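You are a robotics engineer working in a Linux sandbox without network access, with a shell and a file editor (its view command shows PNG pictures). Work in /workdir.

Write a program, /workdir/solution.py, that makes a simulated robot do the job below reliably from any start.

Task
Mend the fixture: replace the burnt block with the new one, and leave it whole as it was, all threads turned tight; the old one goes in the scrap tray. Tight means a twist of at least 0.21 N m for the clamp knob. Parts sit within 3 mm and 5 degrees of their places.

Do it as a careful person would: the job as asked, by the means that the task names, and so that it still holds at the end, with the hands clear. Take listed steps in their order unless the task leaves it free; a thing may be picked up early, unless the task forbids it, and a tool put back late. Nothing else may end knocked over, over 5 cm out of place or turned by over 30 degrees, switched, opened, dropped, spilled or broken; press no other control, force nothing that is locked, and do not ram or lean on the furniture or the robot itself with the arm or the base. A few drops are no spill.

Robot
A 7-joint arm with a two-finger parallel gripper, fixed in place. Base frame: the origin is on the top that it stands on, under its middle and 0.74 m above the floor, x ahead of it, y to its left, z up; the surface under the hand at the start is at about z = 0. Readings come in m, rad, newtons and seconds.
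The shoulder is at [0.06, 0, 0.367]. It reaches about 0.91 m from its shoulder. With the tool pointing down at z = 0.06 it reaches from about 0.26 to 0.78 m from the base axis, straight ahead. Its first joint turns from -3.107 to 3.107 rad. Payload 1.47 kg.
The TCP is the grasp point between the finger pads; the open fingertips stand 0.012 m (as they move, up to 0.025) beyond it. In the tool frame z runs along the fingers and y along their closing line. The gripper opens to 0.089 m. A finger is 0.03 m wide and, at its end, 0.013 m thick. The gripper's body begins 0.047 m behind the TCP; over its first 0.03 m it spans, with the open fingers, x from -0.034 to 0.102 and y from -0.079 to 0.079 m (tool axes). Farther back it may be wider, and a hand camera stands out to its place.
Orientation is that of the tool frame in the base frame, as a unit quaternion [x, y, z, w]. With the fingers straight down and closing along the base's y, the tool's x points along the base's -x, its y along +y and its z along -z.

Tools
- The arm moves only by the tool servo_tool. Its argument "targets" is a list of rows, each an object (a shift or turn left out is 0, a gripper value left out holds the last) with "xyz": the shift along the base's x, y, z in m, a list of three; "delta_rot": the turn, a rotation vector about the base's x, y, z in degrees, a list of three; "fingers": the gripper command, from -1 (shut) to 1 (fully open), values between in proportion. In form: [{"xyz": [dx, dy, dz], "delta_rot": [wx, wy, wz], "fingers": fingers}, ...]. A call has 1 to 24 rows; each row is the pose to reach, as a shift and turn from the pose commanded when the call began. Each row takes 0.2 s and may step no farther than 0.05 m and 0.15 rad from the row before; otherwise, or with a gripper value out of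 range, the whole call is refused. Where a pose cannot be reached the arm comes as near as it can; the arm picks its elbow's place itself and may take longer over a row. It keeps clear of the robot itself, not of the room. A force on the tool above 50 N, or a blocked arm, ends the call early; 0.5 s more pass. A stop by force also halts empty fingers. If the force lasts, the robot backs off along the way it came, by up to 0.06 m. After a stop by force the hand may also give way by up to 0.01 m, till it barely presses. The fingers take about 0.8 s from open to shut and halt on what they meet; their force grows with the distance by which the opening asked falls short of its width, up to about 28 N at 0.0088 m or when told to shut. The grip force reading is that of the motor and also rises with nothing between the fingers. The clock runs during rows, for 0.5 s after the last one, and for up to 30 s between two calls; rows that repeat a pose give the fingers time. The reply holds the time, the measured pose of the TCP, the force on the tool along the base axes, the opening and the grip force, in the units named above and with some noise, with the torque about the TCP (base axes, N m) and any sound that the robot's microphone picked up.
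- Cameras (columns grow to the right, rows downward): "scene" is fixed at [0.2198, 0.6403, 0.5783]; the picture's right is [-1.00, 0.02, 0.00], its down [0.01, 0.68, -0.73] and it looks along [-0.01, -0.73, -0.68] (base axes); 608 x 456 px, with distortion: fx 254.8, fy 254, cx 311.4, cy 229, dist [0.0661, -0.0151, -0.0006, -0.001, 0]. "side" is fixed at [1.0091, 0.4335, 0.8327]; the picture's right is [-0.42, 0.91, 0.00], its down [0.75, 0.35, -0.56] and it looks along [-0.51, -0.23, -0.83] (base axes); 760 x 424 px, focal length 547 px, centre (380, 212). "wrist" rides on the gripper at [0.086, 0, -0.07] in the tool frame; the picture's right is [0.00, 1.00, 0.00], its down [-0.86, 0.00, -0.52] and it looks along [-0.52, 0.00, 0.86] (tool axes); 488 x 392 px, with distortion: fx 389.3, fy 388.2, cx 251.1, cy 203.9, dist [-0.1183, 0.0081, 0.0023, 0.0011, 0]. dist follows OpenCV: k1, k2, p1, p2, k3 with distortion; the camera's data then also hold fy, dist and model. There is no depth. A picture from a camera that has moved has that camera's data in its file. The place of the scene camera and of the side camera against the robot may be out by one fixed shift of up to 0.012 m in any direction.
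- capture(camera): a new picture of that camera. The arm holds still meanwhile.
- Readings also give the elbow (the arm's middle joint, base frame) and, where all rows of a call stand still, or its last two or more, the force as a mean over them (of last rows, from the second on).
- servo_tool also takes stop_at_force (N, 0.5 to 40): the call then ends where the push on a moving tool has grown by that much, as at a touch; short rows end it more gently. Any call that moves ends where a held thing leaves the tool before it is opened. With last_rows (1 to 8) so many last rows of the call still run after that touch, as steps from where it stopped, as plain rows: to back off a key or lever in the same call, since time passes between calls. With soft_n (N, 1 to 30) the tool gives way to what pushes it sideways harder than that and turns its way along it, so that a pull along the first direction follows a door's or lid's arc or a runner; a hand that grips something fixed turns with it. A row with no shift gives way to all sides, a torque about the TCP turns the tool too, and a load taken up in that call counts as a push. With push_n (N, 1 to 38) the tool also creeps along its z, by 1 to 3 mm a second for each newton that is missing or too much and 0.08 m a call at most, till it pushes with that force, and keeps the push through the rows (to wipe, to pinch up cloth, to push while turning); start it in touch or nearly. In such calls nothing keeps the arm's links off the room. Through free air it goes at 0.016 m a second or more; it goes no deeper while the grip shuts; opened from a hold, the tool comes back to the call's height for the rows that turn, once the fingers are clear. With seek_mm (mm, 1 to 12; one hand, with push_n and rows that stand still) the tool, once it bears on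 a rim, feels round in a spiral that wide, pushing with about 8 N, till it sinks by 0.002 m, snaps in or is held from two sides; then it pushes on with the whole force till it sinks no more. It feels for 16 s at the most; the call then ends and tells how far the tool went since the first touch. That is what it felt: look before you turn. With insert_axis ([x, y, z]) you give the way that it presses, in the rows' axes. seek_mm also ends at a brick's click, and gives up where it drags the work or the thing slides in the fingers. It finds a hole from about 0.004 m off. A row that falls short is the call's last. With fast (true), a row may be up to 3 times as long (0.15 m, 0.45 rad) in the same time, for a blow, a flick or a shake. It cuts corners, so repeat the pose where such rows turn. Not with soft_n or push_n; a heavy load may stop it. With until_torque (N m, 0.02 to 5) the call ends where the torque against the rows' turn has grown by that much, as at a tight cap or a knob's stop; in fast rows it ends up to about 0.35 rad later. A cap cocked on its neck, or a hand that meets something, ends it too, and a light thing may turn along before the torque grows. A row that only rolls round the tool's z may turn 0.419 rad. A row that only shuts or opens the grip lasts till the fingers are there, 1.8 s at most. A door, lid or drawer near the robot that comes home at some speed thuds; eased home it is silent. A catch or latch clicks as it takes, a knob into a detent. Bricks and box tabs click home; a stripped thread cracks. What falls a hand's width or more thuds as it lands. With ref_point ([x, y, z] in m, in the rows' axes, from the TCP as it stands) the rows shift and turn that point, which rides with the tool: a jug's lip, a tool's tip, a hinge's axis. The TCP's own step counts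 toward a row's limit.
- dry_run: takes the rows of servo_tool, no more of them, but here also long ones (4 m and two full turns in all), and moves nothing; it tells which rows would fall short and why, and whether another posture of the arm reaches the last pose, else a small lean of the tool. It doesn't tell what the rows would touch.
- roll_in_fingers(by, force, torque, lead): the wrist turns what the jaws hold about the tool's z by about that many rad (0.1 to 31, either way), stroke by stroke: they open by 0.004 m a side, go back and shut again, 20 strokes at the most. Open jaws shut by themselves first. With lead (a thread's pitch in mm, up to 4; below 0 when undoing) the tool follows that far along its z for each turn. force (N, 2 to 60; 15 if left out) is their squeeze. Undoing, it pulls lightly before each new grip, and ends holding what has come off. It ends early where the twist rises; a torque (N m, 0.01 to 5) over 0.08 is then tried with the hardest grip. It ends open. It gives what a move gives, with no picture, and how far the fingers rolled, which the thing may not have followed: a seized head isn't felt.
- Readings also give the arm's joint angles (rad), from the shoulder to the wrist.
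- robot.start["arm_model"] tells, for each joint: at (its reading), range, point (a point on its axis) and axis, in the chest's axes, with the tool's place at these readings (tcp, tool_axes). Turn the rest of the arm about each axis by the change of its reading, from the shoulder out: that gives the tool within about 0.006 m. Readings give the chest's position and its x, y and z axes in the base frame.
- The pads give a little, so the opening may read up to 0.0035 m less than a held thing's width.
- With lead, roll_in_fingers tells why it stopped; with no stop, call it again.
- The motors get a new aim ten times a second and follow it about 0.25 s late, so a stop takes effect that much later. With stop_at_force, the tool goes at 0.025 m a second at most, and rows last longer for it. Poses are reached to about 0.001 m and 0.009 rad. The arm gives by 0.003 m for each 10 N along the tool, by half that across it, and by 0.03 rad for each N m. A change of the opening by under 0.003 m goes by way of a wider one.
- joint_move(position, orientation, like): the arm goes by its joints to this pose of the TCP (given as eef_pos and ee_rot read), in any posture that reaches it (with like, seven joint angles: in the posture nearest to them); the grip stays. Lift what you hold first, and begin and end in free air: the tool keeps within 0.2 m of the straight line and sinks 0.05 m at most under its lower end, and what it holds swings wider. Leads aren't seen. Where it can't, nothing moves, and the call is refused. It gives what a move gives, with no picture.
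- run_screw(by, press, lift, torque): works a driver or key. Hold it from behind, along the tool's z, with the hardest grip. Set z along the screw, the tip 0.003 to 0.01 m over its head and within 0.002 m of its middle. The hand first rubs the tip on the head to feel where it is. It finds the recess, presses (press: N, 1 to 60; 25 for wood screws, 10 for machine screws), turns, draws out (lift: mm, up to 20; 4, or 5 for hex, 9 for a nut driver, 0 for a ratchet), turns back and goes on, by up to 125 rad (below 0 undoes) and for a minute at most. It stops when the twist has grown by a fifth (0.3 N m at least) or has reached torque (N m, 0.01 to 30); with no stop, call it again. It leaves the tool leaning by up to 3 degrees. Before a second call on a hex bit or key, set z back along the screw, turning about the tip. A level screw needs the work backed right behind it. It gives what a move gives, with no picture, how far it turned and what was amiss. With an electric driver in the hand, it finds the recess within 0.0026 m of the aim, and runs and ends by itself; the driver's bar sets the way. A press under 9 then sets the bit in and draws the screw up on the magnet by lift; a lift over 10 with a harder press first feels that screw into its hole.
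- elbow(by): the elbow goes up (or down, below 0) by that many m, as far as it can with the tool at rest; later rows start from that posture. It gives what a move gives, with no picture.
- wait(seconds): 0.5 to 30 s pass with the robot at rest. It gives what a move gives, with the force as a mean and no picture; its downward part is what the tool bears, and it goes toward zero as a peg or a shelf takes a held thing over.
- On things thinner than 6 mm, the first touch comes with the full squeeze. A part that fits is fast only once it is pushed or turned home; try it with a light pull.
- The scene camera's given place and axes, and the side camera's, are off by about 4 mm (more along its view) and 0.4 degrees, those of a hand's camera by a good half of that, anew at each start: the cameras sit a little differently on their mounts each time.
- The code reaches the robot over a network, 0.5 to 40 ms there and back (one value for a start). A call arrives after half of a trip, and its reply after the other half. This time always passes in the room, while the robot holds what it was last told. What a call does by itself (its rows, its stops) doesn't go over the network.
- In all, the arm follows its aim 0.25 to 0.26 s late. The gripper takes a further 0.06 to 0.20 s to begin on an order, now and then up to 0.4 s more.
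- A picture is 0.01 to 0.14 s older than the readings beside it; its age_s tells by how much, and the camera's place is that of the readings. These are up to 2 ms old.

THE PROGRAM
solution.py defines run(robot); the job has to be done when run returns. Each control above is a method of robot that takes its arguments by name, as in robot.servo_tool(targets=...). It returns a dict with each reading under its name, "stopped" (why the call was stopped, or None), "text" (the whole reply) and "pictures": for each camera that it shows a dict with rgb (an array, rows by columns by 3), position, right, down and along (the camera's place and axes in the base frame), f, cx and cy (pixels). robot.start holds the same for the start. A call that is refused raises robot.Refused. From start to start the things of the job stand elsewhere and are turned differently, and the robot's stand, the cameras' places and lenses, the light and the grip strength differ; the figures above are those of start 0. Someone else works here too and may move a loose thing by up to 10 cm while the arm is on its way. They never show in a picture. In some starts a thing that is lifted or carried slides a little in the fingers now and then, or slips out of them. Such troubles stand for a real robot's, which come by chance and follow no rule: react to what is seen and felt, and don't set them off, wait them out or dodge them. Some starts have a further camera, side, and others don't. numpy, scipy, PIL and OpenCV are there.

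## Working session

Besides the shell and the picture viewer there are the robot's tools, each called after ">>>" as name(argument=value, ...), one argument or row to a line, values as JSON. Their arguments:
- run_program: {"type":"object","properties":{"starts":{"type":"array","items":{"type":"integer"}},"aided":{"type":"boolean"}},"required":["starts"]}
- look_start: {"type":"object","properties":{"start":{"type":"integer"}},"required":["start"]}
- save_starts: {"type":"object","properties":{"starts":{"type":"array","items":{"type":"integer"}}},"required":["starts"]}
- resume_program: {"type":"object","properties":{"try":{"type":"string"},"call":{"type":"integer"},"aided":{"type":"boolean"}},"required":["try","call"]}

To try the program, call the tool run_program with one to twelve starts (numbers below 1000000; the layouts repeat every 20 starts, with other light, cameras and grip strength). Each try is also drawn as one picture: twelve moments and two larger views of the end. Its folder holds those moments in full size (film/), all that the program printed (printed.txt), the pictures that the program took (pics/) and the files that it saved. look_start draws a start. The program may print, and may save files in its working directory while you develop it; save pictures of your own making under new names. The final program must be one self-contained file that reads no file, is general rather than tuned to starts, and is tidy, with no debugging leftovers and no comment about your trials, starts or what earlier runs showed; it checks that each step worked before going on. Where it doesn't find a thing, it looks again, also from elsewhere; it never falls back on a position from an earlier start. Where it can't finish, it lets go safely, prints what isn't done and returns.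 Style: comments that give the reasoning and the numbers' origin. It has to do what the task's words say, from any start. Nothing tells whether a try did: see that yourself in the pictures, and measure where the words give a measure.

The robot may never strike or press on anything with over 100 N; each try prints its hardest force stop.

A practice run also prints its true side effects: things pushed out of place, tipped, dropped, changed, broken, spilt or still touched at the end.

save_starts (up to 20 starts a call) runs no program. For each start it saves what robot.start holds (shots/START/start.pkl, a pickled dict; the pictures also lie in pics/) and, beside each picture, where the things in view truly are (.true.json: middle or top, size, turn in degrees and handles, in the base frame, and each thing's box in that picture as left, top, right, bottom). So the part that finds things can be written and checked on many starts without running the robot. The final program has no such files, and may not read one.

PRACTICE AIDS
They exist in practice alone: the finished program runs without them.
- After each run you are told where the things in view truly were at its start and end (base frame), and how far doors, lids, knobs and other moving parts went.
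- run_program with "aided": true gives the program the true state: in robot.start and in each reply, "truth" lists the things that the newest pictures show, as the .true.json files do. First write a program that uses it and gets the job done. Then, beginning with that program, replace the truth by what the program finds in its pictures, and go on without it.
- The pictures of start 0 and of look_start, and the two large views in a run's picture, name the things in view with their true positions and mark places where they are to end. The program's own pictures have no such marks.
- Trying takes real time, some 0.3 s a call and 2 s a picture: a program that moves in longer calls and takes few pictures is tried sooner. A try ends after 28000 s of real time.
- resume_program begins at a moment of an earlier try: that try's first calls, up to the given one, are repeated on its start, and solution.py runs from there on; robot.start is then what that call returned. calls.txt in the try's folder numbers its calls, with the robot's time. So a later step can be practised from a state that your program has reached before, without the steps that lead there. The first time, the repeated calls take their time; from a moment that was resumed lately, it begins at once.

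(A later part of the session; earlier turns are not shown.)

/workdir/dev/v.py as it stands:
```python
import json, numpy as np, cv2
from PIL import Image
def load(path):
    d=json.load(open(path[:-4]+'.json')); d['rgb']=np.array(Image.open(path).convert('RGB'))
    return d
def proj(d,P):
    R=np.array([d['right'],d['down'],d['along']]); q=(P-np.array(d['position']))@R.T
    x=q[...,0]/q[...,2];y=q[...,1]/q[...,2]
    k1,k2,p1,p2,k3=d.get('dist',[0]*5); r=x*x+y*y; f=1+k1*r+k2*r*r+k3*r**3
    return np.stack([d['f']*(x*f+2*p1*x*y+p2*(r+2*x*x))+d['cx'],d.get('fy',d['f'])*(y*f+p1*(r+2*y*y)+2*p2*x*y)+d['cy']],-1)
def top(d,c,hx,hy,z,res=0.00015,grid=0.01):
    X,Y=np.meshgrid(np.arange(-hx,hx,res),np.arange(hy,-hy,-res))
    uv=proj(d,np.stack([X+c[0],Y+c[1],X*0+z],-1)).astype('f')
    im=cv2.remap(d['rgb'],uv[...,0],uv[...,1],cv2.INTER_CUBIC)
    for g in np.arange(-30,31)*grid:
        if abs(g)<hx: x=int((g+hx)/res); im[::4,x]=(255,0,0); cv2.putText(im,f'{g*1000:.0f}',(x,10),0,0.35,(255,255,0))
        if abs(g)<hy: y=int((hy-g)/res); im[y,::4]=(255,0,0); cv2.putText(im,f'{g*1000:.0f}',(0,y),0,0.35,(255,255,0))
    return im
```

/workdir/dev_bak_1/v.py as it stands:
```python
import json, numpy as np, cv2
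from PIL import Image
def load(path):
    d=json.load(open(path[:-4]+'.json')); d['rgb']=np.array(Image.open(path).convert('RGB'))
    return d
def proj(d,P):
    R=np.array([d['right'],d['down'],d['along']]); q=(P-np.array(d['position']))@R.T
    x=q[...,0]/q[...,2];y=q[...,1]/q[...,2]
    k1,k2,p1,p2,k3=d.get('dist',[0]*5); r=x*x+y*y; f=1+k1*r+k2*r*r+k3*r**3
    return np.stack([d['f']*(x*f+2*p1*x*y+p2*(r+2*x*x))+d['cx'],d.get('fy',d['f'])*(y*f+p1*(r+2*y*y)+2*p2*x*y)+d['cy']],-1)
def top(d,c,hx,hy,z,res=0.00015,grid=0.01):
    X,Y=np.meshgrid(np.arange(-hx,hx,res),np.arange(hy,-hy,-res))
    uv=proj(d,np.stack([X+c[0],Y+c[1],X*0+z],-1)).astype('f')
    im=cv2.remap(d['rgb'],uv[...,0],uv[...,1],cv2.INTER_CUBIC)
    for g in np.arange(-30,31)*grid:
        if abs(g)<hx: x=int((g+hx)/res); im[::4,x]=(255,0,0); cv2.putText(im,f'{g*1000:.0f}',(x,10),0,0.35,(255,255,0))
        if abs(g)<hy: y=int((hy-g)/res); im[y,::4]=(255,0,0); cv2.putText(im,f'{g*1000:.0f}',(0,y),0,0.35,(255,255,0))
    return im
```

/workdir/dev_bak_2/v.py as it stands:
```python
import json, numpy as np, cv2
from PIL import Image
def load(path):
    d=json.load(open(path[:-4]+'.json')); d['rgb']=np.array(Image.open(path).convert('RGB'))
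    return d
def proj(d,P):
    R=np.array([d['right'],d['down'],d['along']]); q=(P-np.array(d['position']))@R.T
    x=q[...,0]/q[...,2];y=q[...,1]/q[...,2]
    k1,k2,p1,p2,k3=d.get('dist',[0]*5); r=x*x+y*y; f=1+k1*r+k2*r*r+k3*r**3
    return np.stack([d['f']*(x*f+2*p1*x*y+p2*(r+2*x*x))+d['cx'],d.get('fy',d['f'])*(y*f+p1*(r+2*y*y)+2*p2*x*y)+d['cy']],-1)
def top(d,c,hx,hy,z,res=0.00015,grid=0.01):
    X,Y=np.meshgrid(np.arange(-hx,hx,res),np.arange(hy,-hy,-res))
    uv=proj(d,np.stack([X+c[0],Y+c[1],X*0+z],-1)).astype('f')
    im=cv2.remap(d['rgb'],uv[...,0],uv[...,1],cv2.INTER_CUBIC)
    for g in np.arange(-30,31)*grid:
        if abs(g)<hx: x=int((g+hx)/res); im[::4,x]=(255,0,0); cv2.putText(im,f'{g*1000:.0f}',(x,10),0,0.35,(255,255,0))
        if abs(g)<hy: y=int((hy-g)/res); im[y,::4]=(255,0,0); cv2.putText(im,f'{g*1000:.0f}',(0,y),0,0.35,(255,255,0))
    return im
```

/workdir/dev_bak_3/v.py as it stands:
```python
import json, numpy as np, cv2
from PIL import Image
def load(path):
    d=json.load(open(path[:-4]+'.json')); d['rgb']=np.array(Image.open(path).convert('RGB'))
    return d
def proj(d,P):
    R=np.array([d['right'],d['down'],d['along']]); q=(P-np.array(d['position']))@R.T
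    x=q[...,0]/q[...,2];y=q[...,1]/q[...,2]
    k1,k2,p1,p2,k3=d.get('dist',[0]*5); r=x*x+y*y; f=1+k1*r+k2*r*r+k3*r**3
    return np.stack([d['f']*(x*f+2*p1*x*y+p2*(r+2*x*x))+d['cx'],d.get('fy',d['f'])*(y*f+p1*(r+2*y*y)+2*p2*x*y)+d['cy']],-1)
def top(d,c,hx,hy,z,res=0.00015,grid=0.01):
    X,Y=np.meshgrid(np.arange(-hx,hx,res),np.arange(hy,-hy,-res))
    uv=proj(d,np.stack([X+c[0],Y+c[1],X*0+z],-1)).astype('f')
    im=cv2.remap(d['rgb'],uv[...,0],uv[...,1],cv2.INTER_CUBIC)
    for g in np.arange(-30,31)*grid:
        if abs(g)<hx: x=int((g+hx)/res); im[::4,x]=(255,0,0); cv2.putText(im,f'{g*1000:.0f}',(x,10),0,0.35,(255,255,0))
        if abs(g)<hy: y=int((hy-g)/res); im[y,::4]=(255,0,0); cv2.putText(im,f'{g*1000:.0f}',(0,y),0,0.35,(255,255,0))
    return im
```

>>> run_program(
  starts=[1010,1015],
  aided=true,
)

```text
start 1010: the program ran to its end; ended at 643 s after 244 calls; force stops 0; side effects: none; picture: runs/037_start1010/film.png
truly, at the start (base frame, m): block middle [0.409, 0.197, 0.026], turned 45.0 degrees; block middle [0.282, 0.056, 0.01], turned -119.0 degrees; guide plate middle [0.445, 0.233, 0.036], turned 45.0 degrees; clamp knob middle [0.445, 0.233, 0.057], turned 45.0 degrees; burnt block middle [0.482, 0.27, 0.026], turned 45.0 degrees; scrap top [0.67, 0.339, 0.004], turned 72.0 degrees
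truly, at the end (base frame, m): block middle [0.408, 0.196, 0.026], turned 45.0 degrees; block middle [0.482, 0.27, 0.026], turned -135.0 degrees; guide plate middle [0.445, 0.233, 0.036], turned 44.0 degrees; clamp knob middle [0.445, 0.233, 0.057], turned -41.0 degrees; burnt block middle [0.671, 0.337, 0.014], turned 72.0 degrees; scrap top [0.67, 0.339, 0.004], turned 72.0 degrees; fixture leaflet middle [0.351, 0.521, 0.133], turned 63.0 degrees; scrap tray middle [0.67, 0.339, 0.014], turned 72.0 degrees; exchange stand middle [0.2, 0.144, 0.005], turned 22.0 degrees
#243 The fixture is mended; the knob took 0.36 N m.
cpu 28 calls 244

start 1015: the program ran to its end; ended at 635 s after 240 calls; force stops 0; side effects: none; picture: runs/037_start1015/film.png
truly, at the start (base frame, m): block middle [0.409, 0.197, 0.026], turned 45.0 degrees; block middle [0.505, 0.058, 0.01], turned 44.0 degrees; guide plate middle [0.445, 0.233, 0.036], turned 45.0 degrees; clamp knob middle [0.445, 0.233, 0.057], turned 45.0 degrees; burnt block middle [0.482, 0.27, 0.026], turned 45.0 degrees; scrap top [0.653, 0.365, 0.004], turned 19.0 degrees
truly, at the end (base frame, m): block middle [0.408, 0.196, 0.026], turned 45.0 degrees; block middle [0.482, 0.27, 0.026], turned 45.0 degrees; guide plate middle [0.445, 0.233, 0.036], turned 44.0 degrees; clamp knob middle [0.445, 0.233, 0.057], turned -42.0 degrees; burnt block middle [0.653, 0.366, 0.014], turned 19.0 degrees; scrap top [0.653, 0.365, 0.004], turned 19.0 degrees; fixture leaflet middle [0.326, 0.505, 0.133], turned 45.0 degrees; scrap tray middle [0.653, 0.365, 0.014], turned 19.0 degrees; exchange stand middle [0.187, 0.206, 0.005], turned 48.0 degrees
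#239 The fixture is mended; the knob took 0.38 N m.
cpu 29 calls 240
```

```bash
cd /workdir; for s in 1010 1015; do awk '/done: check the other/{f=1} /done: put the plate on/{f=0} f' runs/037_start$s/log.txt | grep -v " at \[\|settled\|servo_tool" | cut -c1-200; done; cut -c1-300 /tmp/sim3.txt; pgrep -f sim.py
```

```text
done: check the other block
      like 1.00 edges 1.00 colour 0.85
 #149 recognise1 guide plate 1.00 [420.8, 37.7, 0.0] yaw 44.9 tilt 0.0 ERR [-0.2, -1.3, 0.0] dyaw -0.1 truetilt 0
      like 1.00 edges 1.00 colour 0.82
 #152 close_on guide plate [421.0, 38.0, 0.0] yaw 44.8 tilt 0.0 ERR [-0.0, -1.0, 0.0] dyaw -0.2 truetilt 0 lean [-0.  0.  0.] twist -0.68 w 0.054
      like 0.91 edges 0.91 colour 0.76
 #157 grip guide plate True [ 1.4 -0.7 25. ] pitch -0.2 ERR [-0.5, 0.8, 0.4] dyaw -0.3 truetilt 0
 #167 let_go guide plate [445.0, 233.1, 30.3] yaw 45.2 tilt 0.3
      like 1.00 edges 1.00 colour 0.84
 #171 recognise1 guide plate 1.00 [445.0, 231.4, 30.0] yaw 45.0 tilt 0.0 ERR [-0.0, -0.6, 0.0] dyaw 0.0 truetilt 0
done: check the other block
      like 1.00 edges 1.00 colour 0.84
 #134 recognise1 guide plate 1.00 [360.9, 310.0, -0.0] yaw 45.3 tilt 0.0 ERR [-0.1, -0.0, -0.0] dyaw 0.3 truetilt 0
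      like 1.00 edges 1.00 colour 0.84
 #137 close_on guide plate [360.9, 310.3, 0.0] yaw 45.3 tilt 0.0 ERR [-0.1, 0.3, 0.0] dyaw 0.3 truetilt 0 lean [ 0.  0. -0.] twist 0.01 w 0.054
      like 0.81 edges 0.81 colour 0.74
 #146 grip guide plate True [ 0.6 -0.3 24.2] pitch 0.0 ERR [-0.2, 1.0, 0.4] dyaw 0.2 truetilt 0
 #154 let_go guide plate [445.4, 233.1, 30.2] yaw 45.2 tilt 0.1
      like 0.94 edges 0.94 colour 0.84
 #158 recognise1 guide plate 0.94 [444.7, 232.3, 30.0] yaw 45.2 tilt 0.0 ERR [-0.3, -0.7, 0.0] dyaw 0.2 truetilt 0
1309
1319
1320
```

>>> run_program(
  starts=[200,201,202,203,204,205,206,207,209,213,218,219],
  aided=true,
)

```text
start 200: the program ran to its end; ended at 699 s after 259 calls; force stops 0; side effects: none; picture: runs/038_start200/film.png
truly, at the start (base frame, m): block middle [0.572, 0.15, 0.026], turned -180.0 degrees; block middle [0.756, 0.249, 0.01], turned -113.0 degrees; guide plate middle [0.52, 0.15, 0.036], turned -180.0 degrees; clamp knob middle [0.52, 0.15, 0.057], turned -180.0 degrees; burnt block middle [0.468, 0.15, 0.026], turned -180.0 degrees; scrap top [0.251, 0.218, 0.004], turned -174.0 degrees; fixture leaflet middle [0.517, -0.14, 0.133], turned 171.0 degrees; exchange stand middle [0.738, 0.086, 0.005], turned -160.0 degrees; scrap tray middle [0.251, 0.218, 0.014], turned -174.0 degrees
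truly, at the end (base frame, m): block middle [0.572, 0.15, 0.026], turned 180.0 degrees; block middle [0.468, 0.15, 0.026], turned 180.0 degrees; guide plate middle [0.52, 0.15, 0.036], turned 180.0 degrees; clamp knob middle [0.52, 0.15, 0.057], turned 96.0 degrees; burnt block middle [0.25, 0.218, 0.014], turned -174.0 degrees; scrap top [0.251, 0.218, 0.004], turned -174.0 degrees; fixture leaflet middle [0.517, -0.14, 0.133], turned 171.0 degrees; exchange stand middle [0.738, 0.086, 0.005], turned -160.0 degrees
#92 LOST burnt block z 0.047
#258 The fixture is mended; the knob took 0.37 N m.
cpu 46 calls 259

start 201: the program ran to its end; ended at 647 s after 247 calls; force stops 0; side effects: none; picture: runs/038_start201/film.png
truly, at the start (base frame, m): block middle [0.25, 0.428, 0.026], turned 90.0 degrees; block middle [0.278, 0.273, 0.013], turned 7.0 degrees; guide plate middle [0.25, 0.48, 0.036], turned 90.0 degrees; clamp knob middle [0.25, 0.48, 0.057], turned 90.0 degrees; burnt block middle [0.25, 0.532, 0.026], turned 90.0 degrees; scrap top [0.24, 0.752, 0.004], turned 103.0 degrees; exchange stand middle [0.339, 0.253, 0.005], turned 90.0 degrees
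truly, at the end (base frame, m): block middle [0.25, 0.428, 0.026], turned 90.0 degrees; block middle [0.251, 0.532, 0.026], turned 90.0 degrees; guide plate middle [0.251, 0.479, 0.036], turned 90.0 degrees; clamp knob middle [0.25, 0.48, 0.057], turned -13.0 degrees; burnt block middle [0.241, 0.755, 0.014], turned 105.0 degrees; scrap top [0.24, 0.752, 0.004], turned 103.0 degrees; fixture leaflet middle [-0.019, 0.557, 0.133], turned 99.0 degrees; exchange stand middle [0.339, 0.253, 0.005], turned 90.0 degrees
#246 The fixture is mended; the knob took 0.37 N m.
cpu 35 calls 247

start 202: the program ran to its end; ended at 672 s after 273 calls; force stops 0; side effects: none; picture: runs/038_start202/film.png
truly, at the start (base frame, m): block middle [0.572, 0.25, 0.026], turned -180.0 degrees; block middle [0.537, 0.164, 0.01], turned 9.0 degrees; guide plate middle [0.52, 0.25, 0.036], turned -180.0 degrees; clamp knob middle [0.52, 0.25, 0.057], turned -180.0 degrees; burnt block middle [0.468, 0.25, 0.026], turned -180.0 degrees; scrap top [0.297, 0.347, 0.004], turned -159.0 degrees; scrap tray middle [0.297, 0.347, 0.014], turned -159.0 degrees
truly, at the end (base frame, m): block middle [0.572, 0.25, 0.026], turned 180.0 degrees; block middle [0.468, 0.25, 0.026], turned 0.0 degrees; guide plate middle [0.519, 0.25, 0.036], turned 179.0 degrees; clamp knob middle [0.52, 0.25, 0.057], turned 77.0 degrees; burnt block middle [0.295, 0.347, 0.014], turned -159.0 degrees; scrap top [0.297, 0.347, 0.004], turned -159.0 degrees; fixture leaflet middle [0.598, -0.009, 0.133], turned 172.0 degrees; exchange stand middle [0.732, 0.196, 0.005], turned 147.0 degrees; scrap tray middle [0.297, 0.347, 0.014], turned -159.0 degrees
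#272 The fixture is mended; the knob took 0.39 N m.
cpu 39 calls 273

start 203: the program ran to its end; ended at 785 s after 294 calls; force stops 0; side effects: none; picture: runs/038_start203/film.png
truly, at the start (base frame, m): block middle [0.2, 0.378, 0.026], turned 90.0 degrees; block middle [0.316, 0.388, 0.01], turned -76.0 degrees; guide plate middle [0.2, 0.43, 0.036], turned 90.0 degrees; clamp knob middle [0.2, 0.43, 0.057], turned 90.0 degrees; burnt block middle [0.2, 0.482, 0.026], turned 90.0 degrees; scrap top [0.21, 0.735, 0.004], turned 89.0 degrees; fixture leaflet middle [-0.144, 0.486, 0.133], turned 93.0 degrees
truly, at the end (base frame, m): block middle [0.2, 0.378, 0.026], turned 90.0 degrees; block middle [0.2, 0.482, 0.026], turned -90.0 degrees; guide plate middle [0.2, 0.429, 0.036], turned 89.0 degrees; clamp knob middle [0.2, 0.43, 0.057], turned -176.0 degrees; burnt block middle [0.21, 0.737, 0.014], turned 88.0 degrees; scrap top [0.21, 0.735, 0.004], turned 89.0 degrees; exchange stand middle [0.146, 0.219, 0.005], turned 81.0 degrees; fixture leaflet middle [-0.144, 0.486, 0.133], turned 93.0 degrees
#158 the knob is no longer as it was; trying again
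#293 The fixture is mended; the knob took 0.37 N m.
cpu 91 calls 294

start 204: the program ran to its end; ended at 653 s after 251 calls; force stops 0; side effects: none; picture: runs/038_start204/film.png
truly, at the start (base frame, m): block middle [0.25, 0.428, 0.026], turned 90.0 degrees; block middle [0.277, 0.143, 0.01], turned -31.0 degrees; guide plate middle [0.25, 0.48, 0.036], turned 90.0 degrees; clamp knob middle [0.25, 0.48, 0.057], turned 90.0 degrees; burnt block middle [0.25, 0.532, 0.026], turned 90.0 degrees; scrap top [0.245, 0.716, 0.004], turned 82.0 degrees; exchange stand middle [0.176, 0.301, 0.005], turned 110.0 degrees
truly, at the end (base frame, m): block middle [0.25, 0.428, 0.026], turned 90.0 degrees; block middle [0.251, 0.532, 0.026], turned 90.0 degrees; guide plate middle [0.251, 0.479, 0.036], turned 89.0 degrees; clamp knob middle [0.25, 0.48, 0.057], turned -12.0 degrees; burnt block middle [0.246, 0.717, 0.014], turned 80.0 degrees; scrap top [0.245, 0.716, 0.004], turned 82.0 degrees; fixture leaflet middle [-0.05, 0.426, 0.133], turned 108.0 degrees; exchange stand middle [0.176, 0.301, 0.005], turned 110.0 degrees; scrap tray middle [0.245, 0.716, 0.014], turned 82.0 degrees
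#250 The fixture is mended; the knob took 0.37 N m.
cpu 36 calls 251

start 205: the program ran to its end; ended at 691 s after 263 calls; force stops 0; side effects: none; picture: runs/038_start205/film.png
truly, at the start (base frame, m): block middle [0.2, -0.522, 0.026], turned 90.0 degrees; block middle [0.215, -0.662, 0.01], turned -8.0 degrees; guide plate middle [0.2, -0.47, 0.036], turned 90.0 degrees; clamp knob middle [0.2, -0.47, 0.057], turned 90.0 degrees; burnt block middle [0.2, -0.418, 0.026], turned 90.0 degrees; scrap top [0.1, -0.209, 0.004], turned 55.0 degrees; scrap tray middle [0.1, -0.209, 0.014], turned 55.0 degrees
truly, at the end (base frame, m): block middle [0.2, -0.522, 0.026], turned 90.0 degrees; block middle [0.2, -0.418, 0.026], turned 90.0 degrees; guide plate middle [0.2, -0.471, 0.036], turned 89.0 degrees; clamp knob middle [0.2, -0.47, 0.057], turned -2.0 degrees; burnt block middle [0.088, -0.23, 0.014], turned 55.0 degrees; scrap top [0.1, -0.209, 0.004], turned 55.0 degrees; fixture leaflet middle [-0.04, -0.586, 0.133], turned 87.0 degrees
#262 The fixture is mended; the knob took 0.36 N m.
cpu 42 calls 263

start 206: the program ran to its end; ended at 708 s after 286 calls; force stops 0; side effects: none; picture: runs/038_start206/film.png
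truly, at the start (base frame, m): block middle [0.522, 0.2, 0.026], turned -180.0 degrees; block middle [0.74, -0.007, 0.01], turned -166.0 degrees; guide plate middle [0.47, 0.2, 0.036], turned -180.0 degrees; clamp knob middle [0.47, 0.2, 0.057], turned -180.0 degrees; burnt block middle [0.418, 0.2, 0.026], turned -180.0 degrees; scrap top [0.279, 0.227, 0.004], turned -177.0 degrees; scrap tray middle [0.279, 0.227, 0.014], turned -177.0 degrees
truly, at the end (base frame, m): block middle [0.522, 0.2, 0.026], turned 180.0 degrees; block middle [0.418, 0.2, 0.026], turned 180.0 degrees; guide plate middle [0.469, 0.2, 0.036], turned 179.0 degrees; clamp knob middle [0.47, 0.2, 0.057], turned 92.0 degrees; burnt block middle [0.276, 0.227, 0.014], turned -178.0 degrees; scrap top [0.279, 0.227, 0.004], turned -177.0 degrees; fixture leaflet middle [0.442, -0.022, 0.133], turned 176.0 degrees; scrap tray middle [0.279, 0.227, 0.014], turned -177.0 degrees
#285 The fixture is mended; the knob took 0.36 N m.
cpu 45 calls 286

start 207: the program ran to its end; ended at 701 s after 271 calls; force stops 0; side effects: none; picture: runs/038_start207/film.png
truly, at the start (base frame, m): block middle [0.25, -0.572, 0.026], turned 90.0 degrees; block middle [0.2, -0.7, 0.01], turned 27.0 degrees; guide plate middle [0.25, -0.52, 0.036], turned 90.0 degrees; clamp knob middle [0.25, -0.52, 0.057], turned 90.0 degrees; burnt block middle [0.25, -0.468, 0.026], turned 90.0 degrees; scrap top [0.262, -0.324, 0.004], turned 101.0 degrees; fixture leaflet middle [-0.068, -0.465, 0.133], turned 80.0 degrees; scrap tray middle [0.262, -0.324, 0.014], turned 101.0 degrees
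truly, at the end (base frame, m): block middle [0.25, -0.572, 0.026], turned 90.0 degrees; block middle [0.25, -0.468, 0.026], turned -90.0 degrees; guide plate middle [0.25, -0.521, 0.036], turned 89.0 degrees; clamp knob middle [0.25, -0.52, 0.057], turned -5.0 degrees; burnt block middle [0.261, -0.325, 0.014], turned 101.0 degrees; scrap top [0.262, -0.324, 0.004], turned 101.0 degrees; scrap tray middle [0.262, -0.324, 0.014], turned 101.0 degrees; exchange stand middle [0.317, -0.705, 0.005], turned 63.0 degrees; fixture leaflet middle [-0.068, -0.465, 0.133], turned 80.0 degrees
#270 The fixture is mended; the knob took 0.37 N m.
cpu 38 calls 271

start 209: the program ran to its end; ended at 666 s after 263 calls; force stops 0; side effects: none; picture: runs/038_start209/film.png
truly, at the start (base frame, m): block middle [0.2, 0.378, 0.026], turned 90.0 degrees; block middle [0.336, 0.221, 0.01], turned 113.0 degrees; guide plate middle [0.2, 0.43, 0.036], turned 90.0 degrees; clamp knob middle [0.2, 0.43, 0.057], turned 90.0 degrees; burnt block middle [0.2, 0.482, 0.026], turned 90.0 degrees; scrap top [0.232, 0.679, 0.004], turned 120.0 degrees; fixture leaflet middle [-0.034, 0.546, 0.133], turned 96.0 degrees; exchange stand middle [0.069, 0.196, 0.005], turned 66.0 degrees; scrap tray middle [0.232, 0.679, 0.014], turned 120.0 degrees
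truly, at the end (base frame, m): block middle [0.2, 0.378, 0.026], turned 90.0 degrees; block middle [0.2, 0.482, 0.026], turned -90.0 degrees; guide plate middle [0.2, 0.429, 0.036], turned 89.0 degrees; clamp knob middle [0.2, 0.43, 0.057], turned 5.0 degrees; burnt block middle [0.231, 0.679, 0.014], turned 120.0 degrees; scrap top [0.232, 0.679, 0.004], turned 120.0 degrees; fixture leaflet middle [-0.034, 0.546, 0.133], turned 96.0 degrees; scrap tray middle [0.232, 0.679, 0.014], turned 120.0 degrees
#262 The fixture is mended; the knob took 0.36 N m.
cpu 35 calls 263

start 213: the program ran to its end; ended at 335 s after 111 calls; force stops 0; side effects: none; picture: runs/038_start213/film.png
truly, at the start (base frame, m): block middle [0.522, 0.25, 0.026], turned -180.0 degrees; block middle [0.694, 0.338, 0.01], turned 112.0 degrees; guide plate middle [0.47, 0.25, 0.036], turned -180.0 degrees; clamp knob middle [0.47, 0.25, 0.057], turned -180.0 degrees; burnt block middle [0.418, 0.25, 0.026], turned -180.0 degrees; scrap top [0.183, 0.269, 0.004], turned 170.0 degrees; fixture leaflet middle [0.472, -0.068, 0.133], turned 176.0 degrees; exchange stand middle [0.658, 0.217, 0.005], turned -168.0 degrees; scrap tray middle [0.183, 0.269, 0.014], turned 170.0 degrees
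truly, at the end (base frame, m): block middle [0.522, 0.25, 0.026], turned -180.0 degrees; block middle [0.694, 0.338, 0.01], turned 112.0 degrees; guide plate middle [0.464, 0.37, 0.006], turned -180.0 degrees; clamp knob middle [0.464, 0.129, 0.015], turned 135.0 degrees; burnt block middle [0.374, 0.131, 0.01], turned -180.0 degrees; scrap top [0.183, 0.269, 0.004], turned 170.0 degrees; fixture leaflet middle [0.472, -0.068, 0.133], turned 176.0 degrees; scrap tray middle [0.183, 0.269, 0.014], turned 170.0 degrees
#104 there is no room to set the burnt block down; trying again
#104 there is no room to set the burnt block down; trying again
#104 there is no room to set the burnt block down; trying again
#104 there is no room to set the burnt block down; trying again
#104 there is no room to set the burnt block down; trying again
#104 there is no room to set the burnt block down; trying again
#104 there is no room to set the burnt block down; trying again
#104 there is no room to set the burnt block down; trying again
#104 there is no room to set the burnt block down; trying again
#104 there is no room to set the burnt block down; trying again
#104 there is no room to set the burnt block down; trying again
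#104 there is no room to set the burnt block down; trying again
#104 there is no room to set the burnt block down; trying again
#104 there is no room to set the burnt block down; trying again
#104 there is no room to set the burnt block down; trying again
#104 there is no room to set the burnt block down; trying again
#104 Stopped: it kept going wrong. Not done: scrap the burnt block, fit the new block, check the other block, put the plate on, put the knob on and tighten it.
cpu 25 calls 111

start 218: the program ran to its end; ended at 648 s after 250 calls; force stops 0; side effects: none; picture: runs/038_start218/film.png
truly, at the start (base frame, m): block middle [0.572, 0.25, 0.026], turned -180.0 degrees; block middle [0.483, 0.143, 0.01], turned -111.0 degrees; guide plate middle [0.52, 0.25, 0.036], turned -180.0 degrees; clamp knob middle [0.52, 0.25, 0.057], turned -180.0 degrees; burnt block middle [0.468, 0.25, 0.026], turned -180.0 degrees; scrap top [0.332, 0.209, 0.004], turned -168.0 degrees; fixture leaflet middle [0.518, -0.012, 0.133], turned 179.0 degrees; scrap tray middle [0.332, 0.209, 0.014], turned -168.0 degrees
truly, at the end (base frame, m): block middle [0.572, 0.25, 0.026], turned 180.0 degrees; block middle [0.468, 0.25, 0.026], turned 180.0 degrees; guide plate middle [0.519, 0.25, 0.036], turned 179.0 degrees; clamp knob middle [0.52, 0.25, 0.057], turned 86.0 degrees; burnt block middle [0.33, 0.209, 0.014], turned -167.0 degrees; scrap top [0.332, 0.209, 0.004], turned -168.0 degrees; fixture leaflet middle [0.518, -0.012, 0.133], turned 179.0 degrees; scrap tray middle [0.332, 0.209, 0.014], turned -168.0 degrees; exchange stand middle [0.731, 0.266, 0.005], turned 151.0 degrees
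#249 The fixture is mended; the knob took 0.36 N m.
cpu 34 calls 250

start 219: the program ran to its end; ended at 725 s after 283 calls; force stops 0; side effects: none; picture: runs/038_start219/film.png
truly, at the start (base frame, m): block middle [0.378, 0.1, 0.026], turned 0.0 degrees; block middle [0.197, 0.269, 0.01], turned 161.0 degrees; guide plate middle [0.43, 0.1, 0.036], turned 0.0 degrees; clamp knob middle [0.43, 0.1, 0.057], turned 0.0 degrees; burnt block middle [0.482, 0.1, 0.026], turned 0.0 degrees; scrap top [0.712, 0.132, 0.004], turned -16.0 degrees; fixture leaflet middle [0.485, 0.362, 0.133], turned -8.0 degrees; exchange stand middle [0.213, 0.115, 0.005], turned -2.0 degrees
truly, at the end (base frame, m): block middle [0.378, 0.1, 0.026], turned 0.0 degrees; block middle [0.482, 0.1, 0.026], turned 0.0 degrees; guide plate middle [0.429, 0.1, 0.036], turned -1.0 degrees; clamp knob middle [0.43, 0.1, 0.057], turned -57.0 degrees; burnt block middle [0.712, 0.134, 0.014], turned -16.0 degrees; scrap top [0.712, 0.132, 0.004], turned -16.0 degrees; fixture leaflet middle [0.485, 0.362, 0.133], turned -8.0 degrees; exchange stand middle [0.213, 0.115, 0.005], turned -2.0 degrees
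#282 The fixture is mended; the knob took 0.37 N m.
cpu 51 calls 283
```

```bash
cd /workdir; cut -c1-300 /tmp/sim3.txt; pgrep -f sim.py
```

```text
1309
1319
1320
```

```bash
cd /workdir; grep -A4 "survey: frame" runs/038_start213/log.txt; awk '/done: take the plate/{f=1} f' runs/038_start213/log.txt | grep -v "settled\|no room" | cut -c1-220 | head -30; cut -c1-300 /tmp/sim3.txt
```

```text
 survey: frame [469.8, 250.0, -0.0] yaw 0.2 tilt 0.0  ERR [-0.2, 0.0, -0.0] dyaw 0.2 truetilt 0 corr [ 0.8  1.6 -2.1] [-0.7   0.07 -0.08] 
  leaflet [468.3, -69.7, -0.0] yaw 175.8 tilt 0.0 
  tray [187.5, 259.0, 0.0] yaw 169.0 tilt 0.0 
  new [694.4, 335.5, 0.0] yaw 113.0 tilt 0.0 pocket -52
done: find the fixture, the new block and the tray
done: take the plate off
   #88 at [0.4107, 0.2583, 0.1248] [0.703, 0.265, -0.068, 2.381, 0.047, 0.49, 1.534] lack -0.001
      like 0.86 edges 0.86 colour 0.95
 #89 recognise1 burnt block 0.86 [418.0, 249.2, 16.0] yaw 0.3 tilt 0.0 ERR [0.0, -0.8, -0.0] dyaw 0.3 truetilt 0
   #90 at [0.2068, 0.2496, 0.1839] [0.923, -0.356, 0.134, 2.859, 0.068, 0.639, 1.45] lack -0.001
      like 1.00 edges 1.00 colour 1.00
 #91 recognise1 scrap tray 1.00 [181.7, 269.2, 0.0] yaw 170.3 tilt 0.0 ERR [-1.3, 0.2, -0.2] dyaw 0.3 truetilt 0
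   #92 t=303.2 servo_tool {} [0.2069, 0.2496, 0.1839] j7 1.45 force: [-0.3, -0.1, 0.0] | mean force: [-0.1, -0.25, 0.16] | wrist_torque: [-0.03, -0.03, 0.01] | width: 0.0495 | grasp_force: 0.0
   #93 at [0.417, 0.2506, 0.0717] [0.724, 0.428, -0.098, 2.354, 0.115, 0.372, 0.524] lack -0.002
      like 0.89 edges 0.89 colour 0.96
 #94 close_on burnt block [418.4, 249.3, 16.0] yaw 0.2 tilt 0.0 ERR [0.4, -0.7, -0.0] dyaw 0.2 truetilt 0 lean [ 0.  0. -0.] twist 0.60 w 0.030
   #103 t=315.4 servo_tool {} [0.4183, 0.2498, 0.0477] j7 0.51 force: [0.5, 1.4, 0.6] | mean force: [0.16, 0.48, 0.32] | wrist_torque: [0.03, -0.01, 0.0] | width: 0.0303 | grasp_force: 28.1
Stopped: it kept going wrong. Not done: scrap the burnt block, fit the new block, check the other block, put the plate on, put the knob on and tighten it.
   #105 at [0.3754, 0.1319, 0.0476] [0.487, 0.346, -0.056, 2.676, 0.166, 0.126, 0.265] lack -0.001
      like 0.74 edges 0.74 colour 0.96
 #106 grip burnt block True [-0.   0.6 31.4] pitch 2.8 ERR [0.8, -0.8, 0.1] dyaw 0.2 truetilt 0
   #108 t=329.5 servo_tool {'stop_at_force': 4} [0.3722, 0.1301, 0.0326] j7 0.28 force: [-0.1, 0.0, 1.4] | wrist_torque: [-0.03, 0.05, 0.01] | width: 0.0303 | grasp_force: 27.7 | stopped in row 5: the force on the tool c
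 #108 let_go burnt block [373.7, 129.5, 1.2] yaw 0.2 tilt 0.4
   #109 t=330.6 servo_tool {} [0.3731, 0.1308, 0.0327] j7 0.28 force: [0.6, -0.1, -0.5] | mean force: [-0.2, -0.09, 0.17] | wrist_torque: [-0.01, -0.01, -0.01] | width: 0.0501 | grasp_force: 0.0
```

View /workdir/runs/038_start213/film.png

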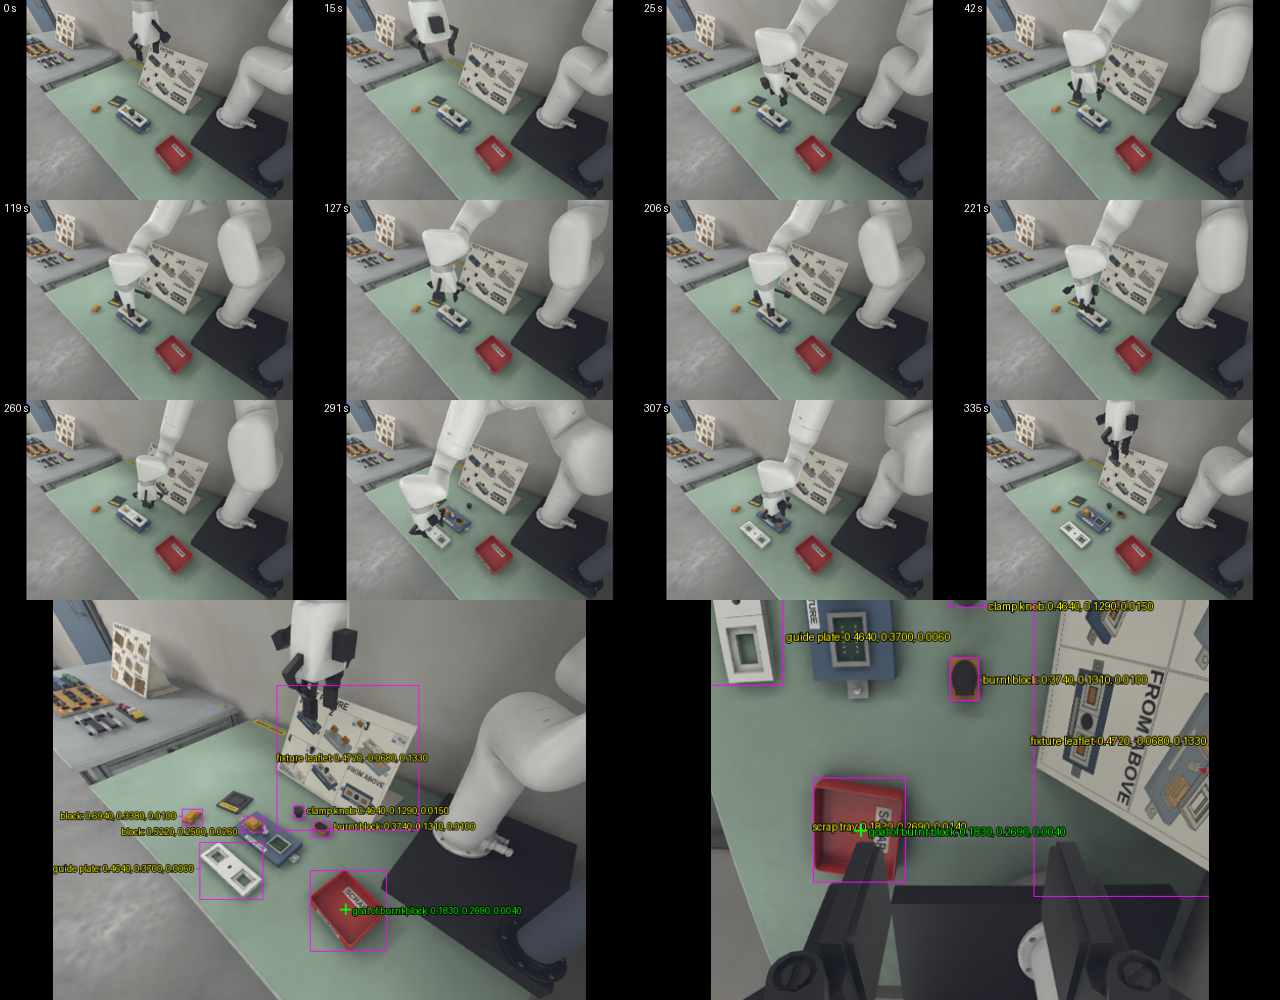

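```bash
cd /workdir/dev; ls; cat /tmp/sim3.txt | tail -30; pgrep -af sim.py; wc -l p1_vision.py p2_robot.py p3_job.py sim.py; cat mk.sh
```

```text
arm.py
col.py
core0.py
ed.py
exlib.py
geo.py
leaf.py
mk.sh
mont.py
p1_vision.py
p2_robot.py
p3_job.py
pp.sh
prog.py
sim.py
st.py
t1.py
t10.py
t11.py
t12.py
t13.py
t14.py
t2.py
t3.py
t4.py
t5.py
t6.py
t7.py
t8.py
t9.py
tail.py
tl.py
v.py
vm.py
  658 p1_vision.py
  573 p2_robot.py
  473 p3_job.py
  106 sim.py
 1810 total
cd /workdir/dev
cat p1_vision.py p2_robot.py p3_job.py > prog.py
if [ "$1" = final ]; then cp prog.py ../solution.py; else cat prog.py tail.py | sed "s/^_INJECT = 0.0/_INJECT = ${1:-0.0}/; s/^_TEST = None/_TEST = '${2:-}'/" > ../solution.py; fi
python3 -c "import ast;ast.parse(open('/workdir/solution.py').read())"; wc -l ../solution.py
```

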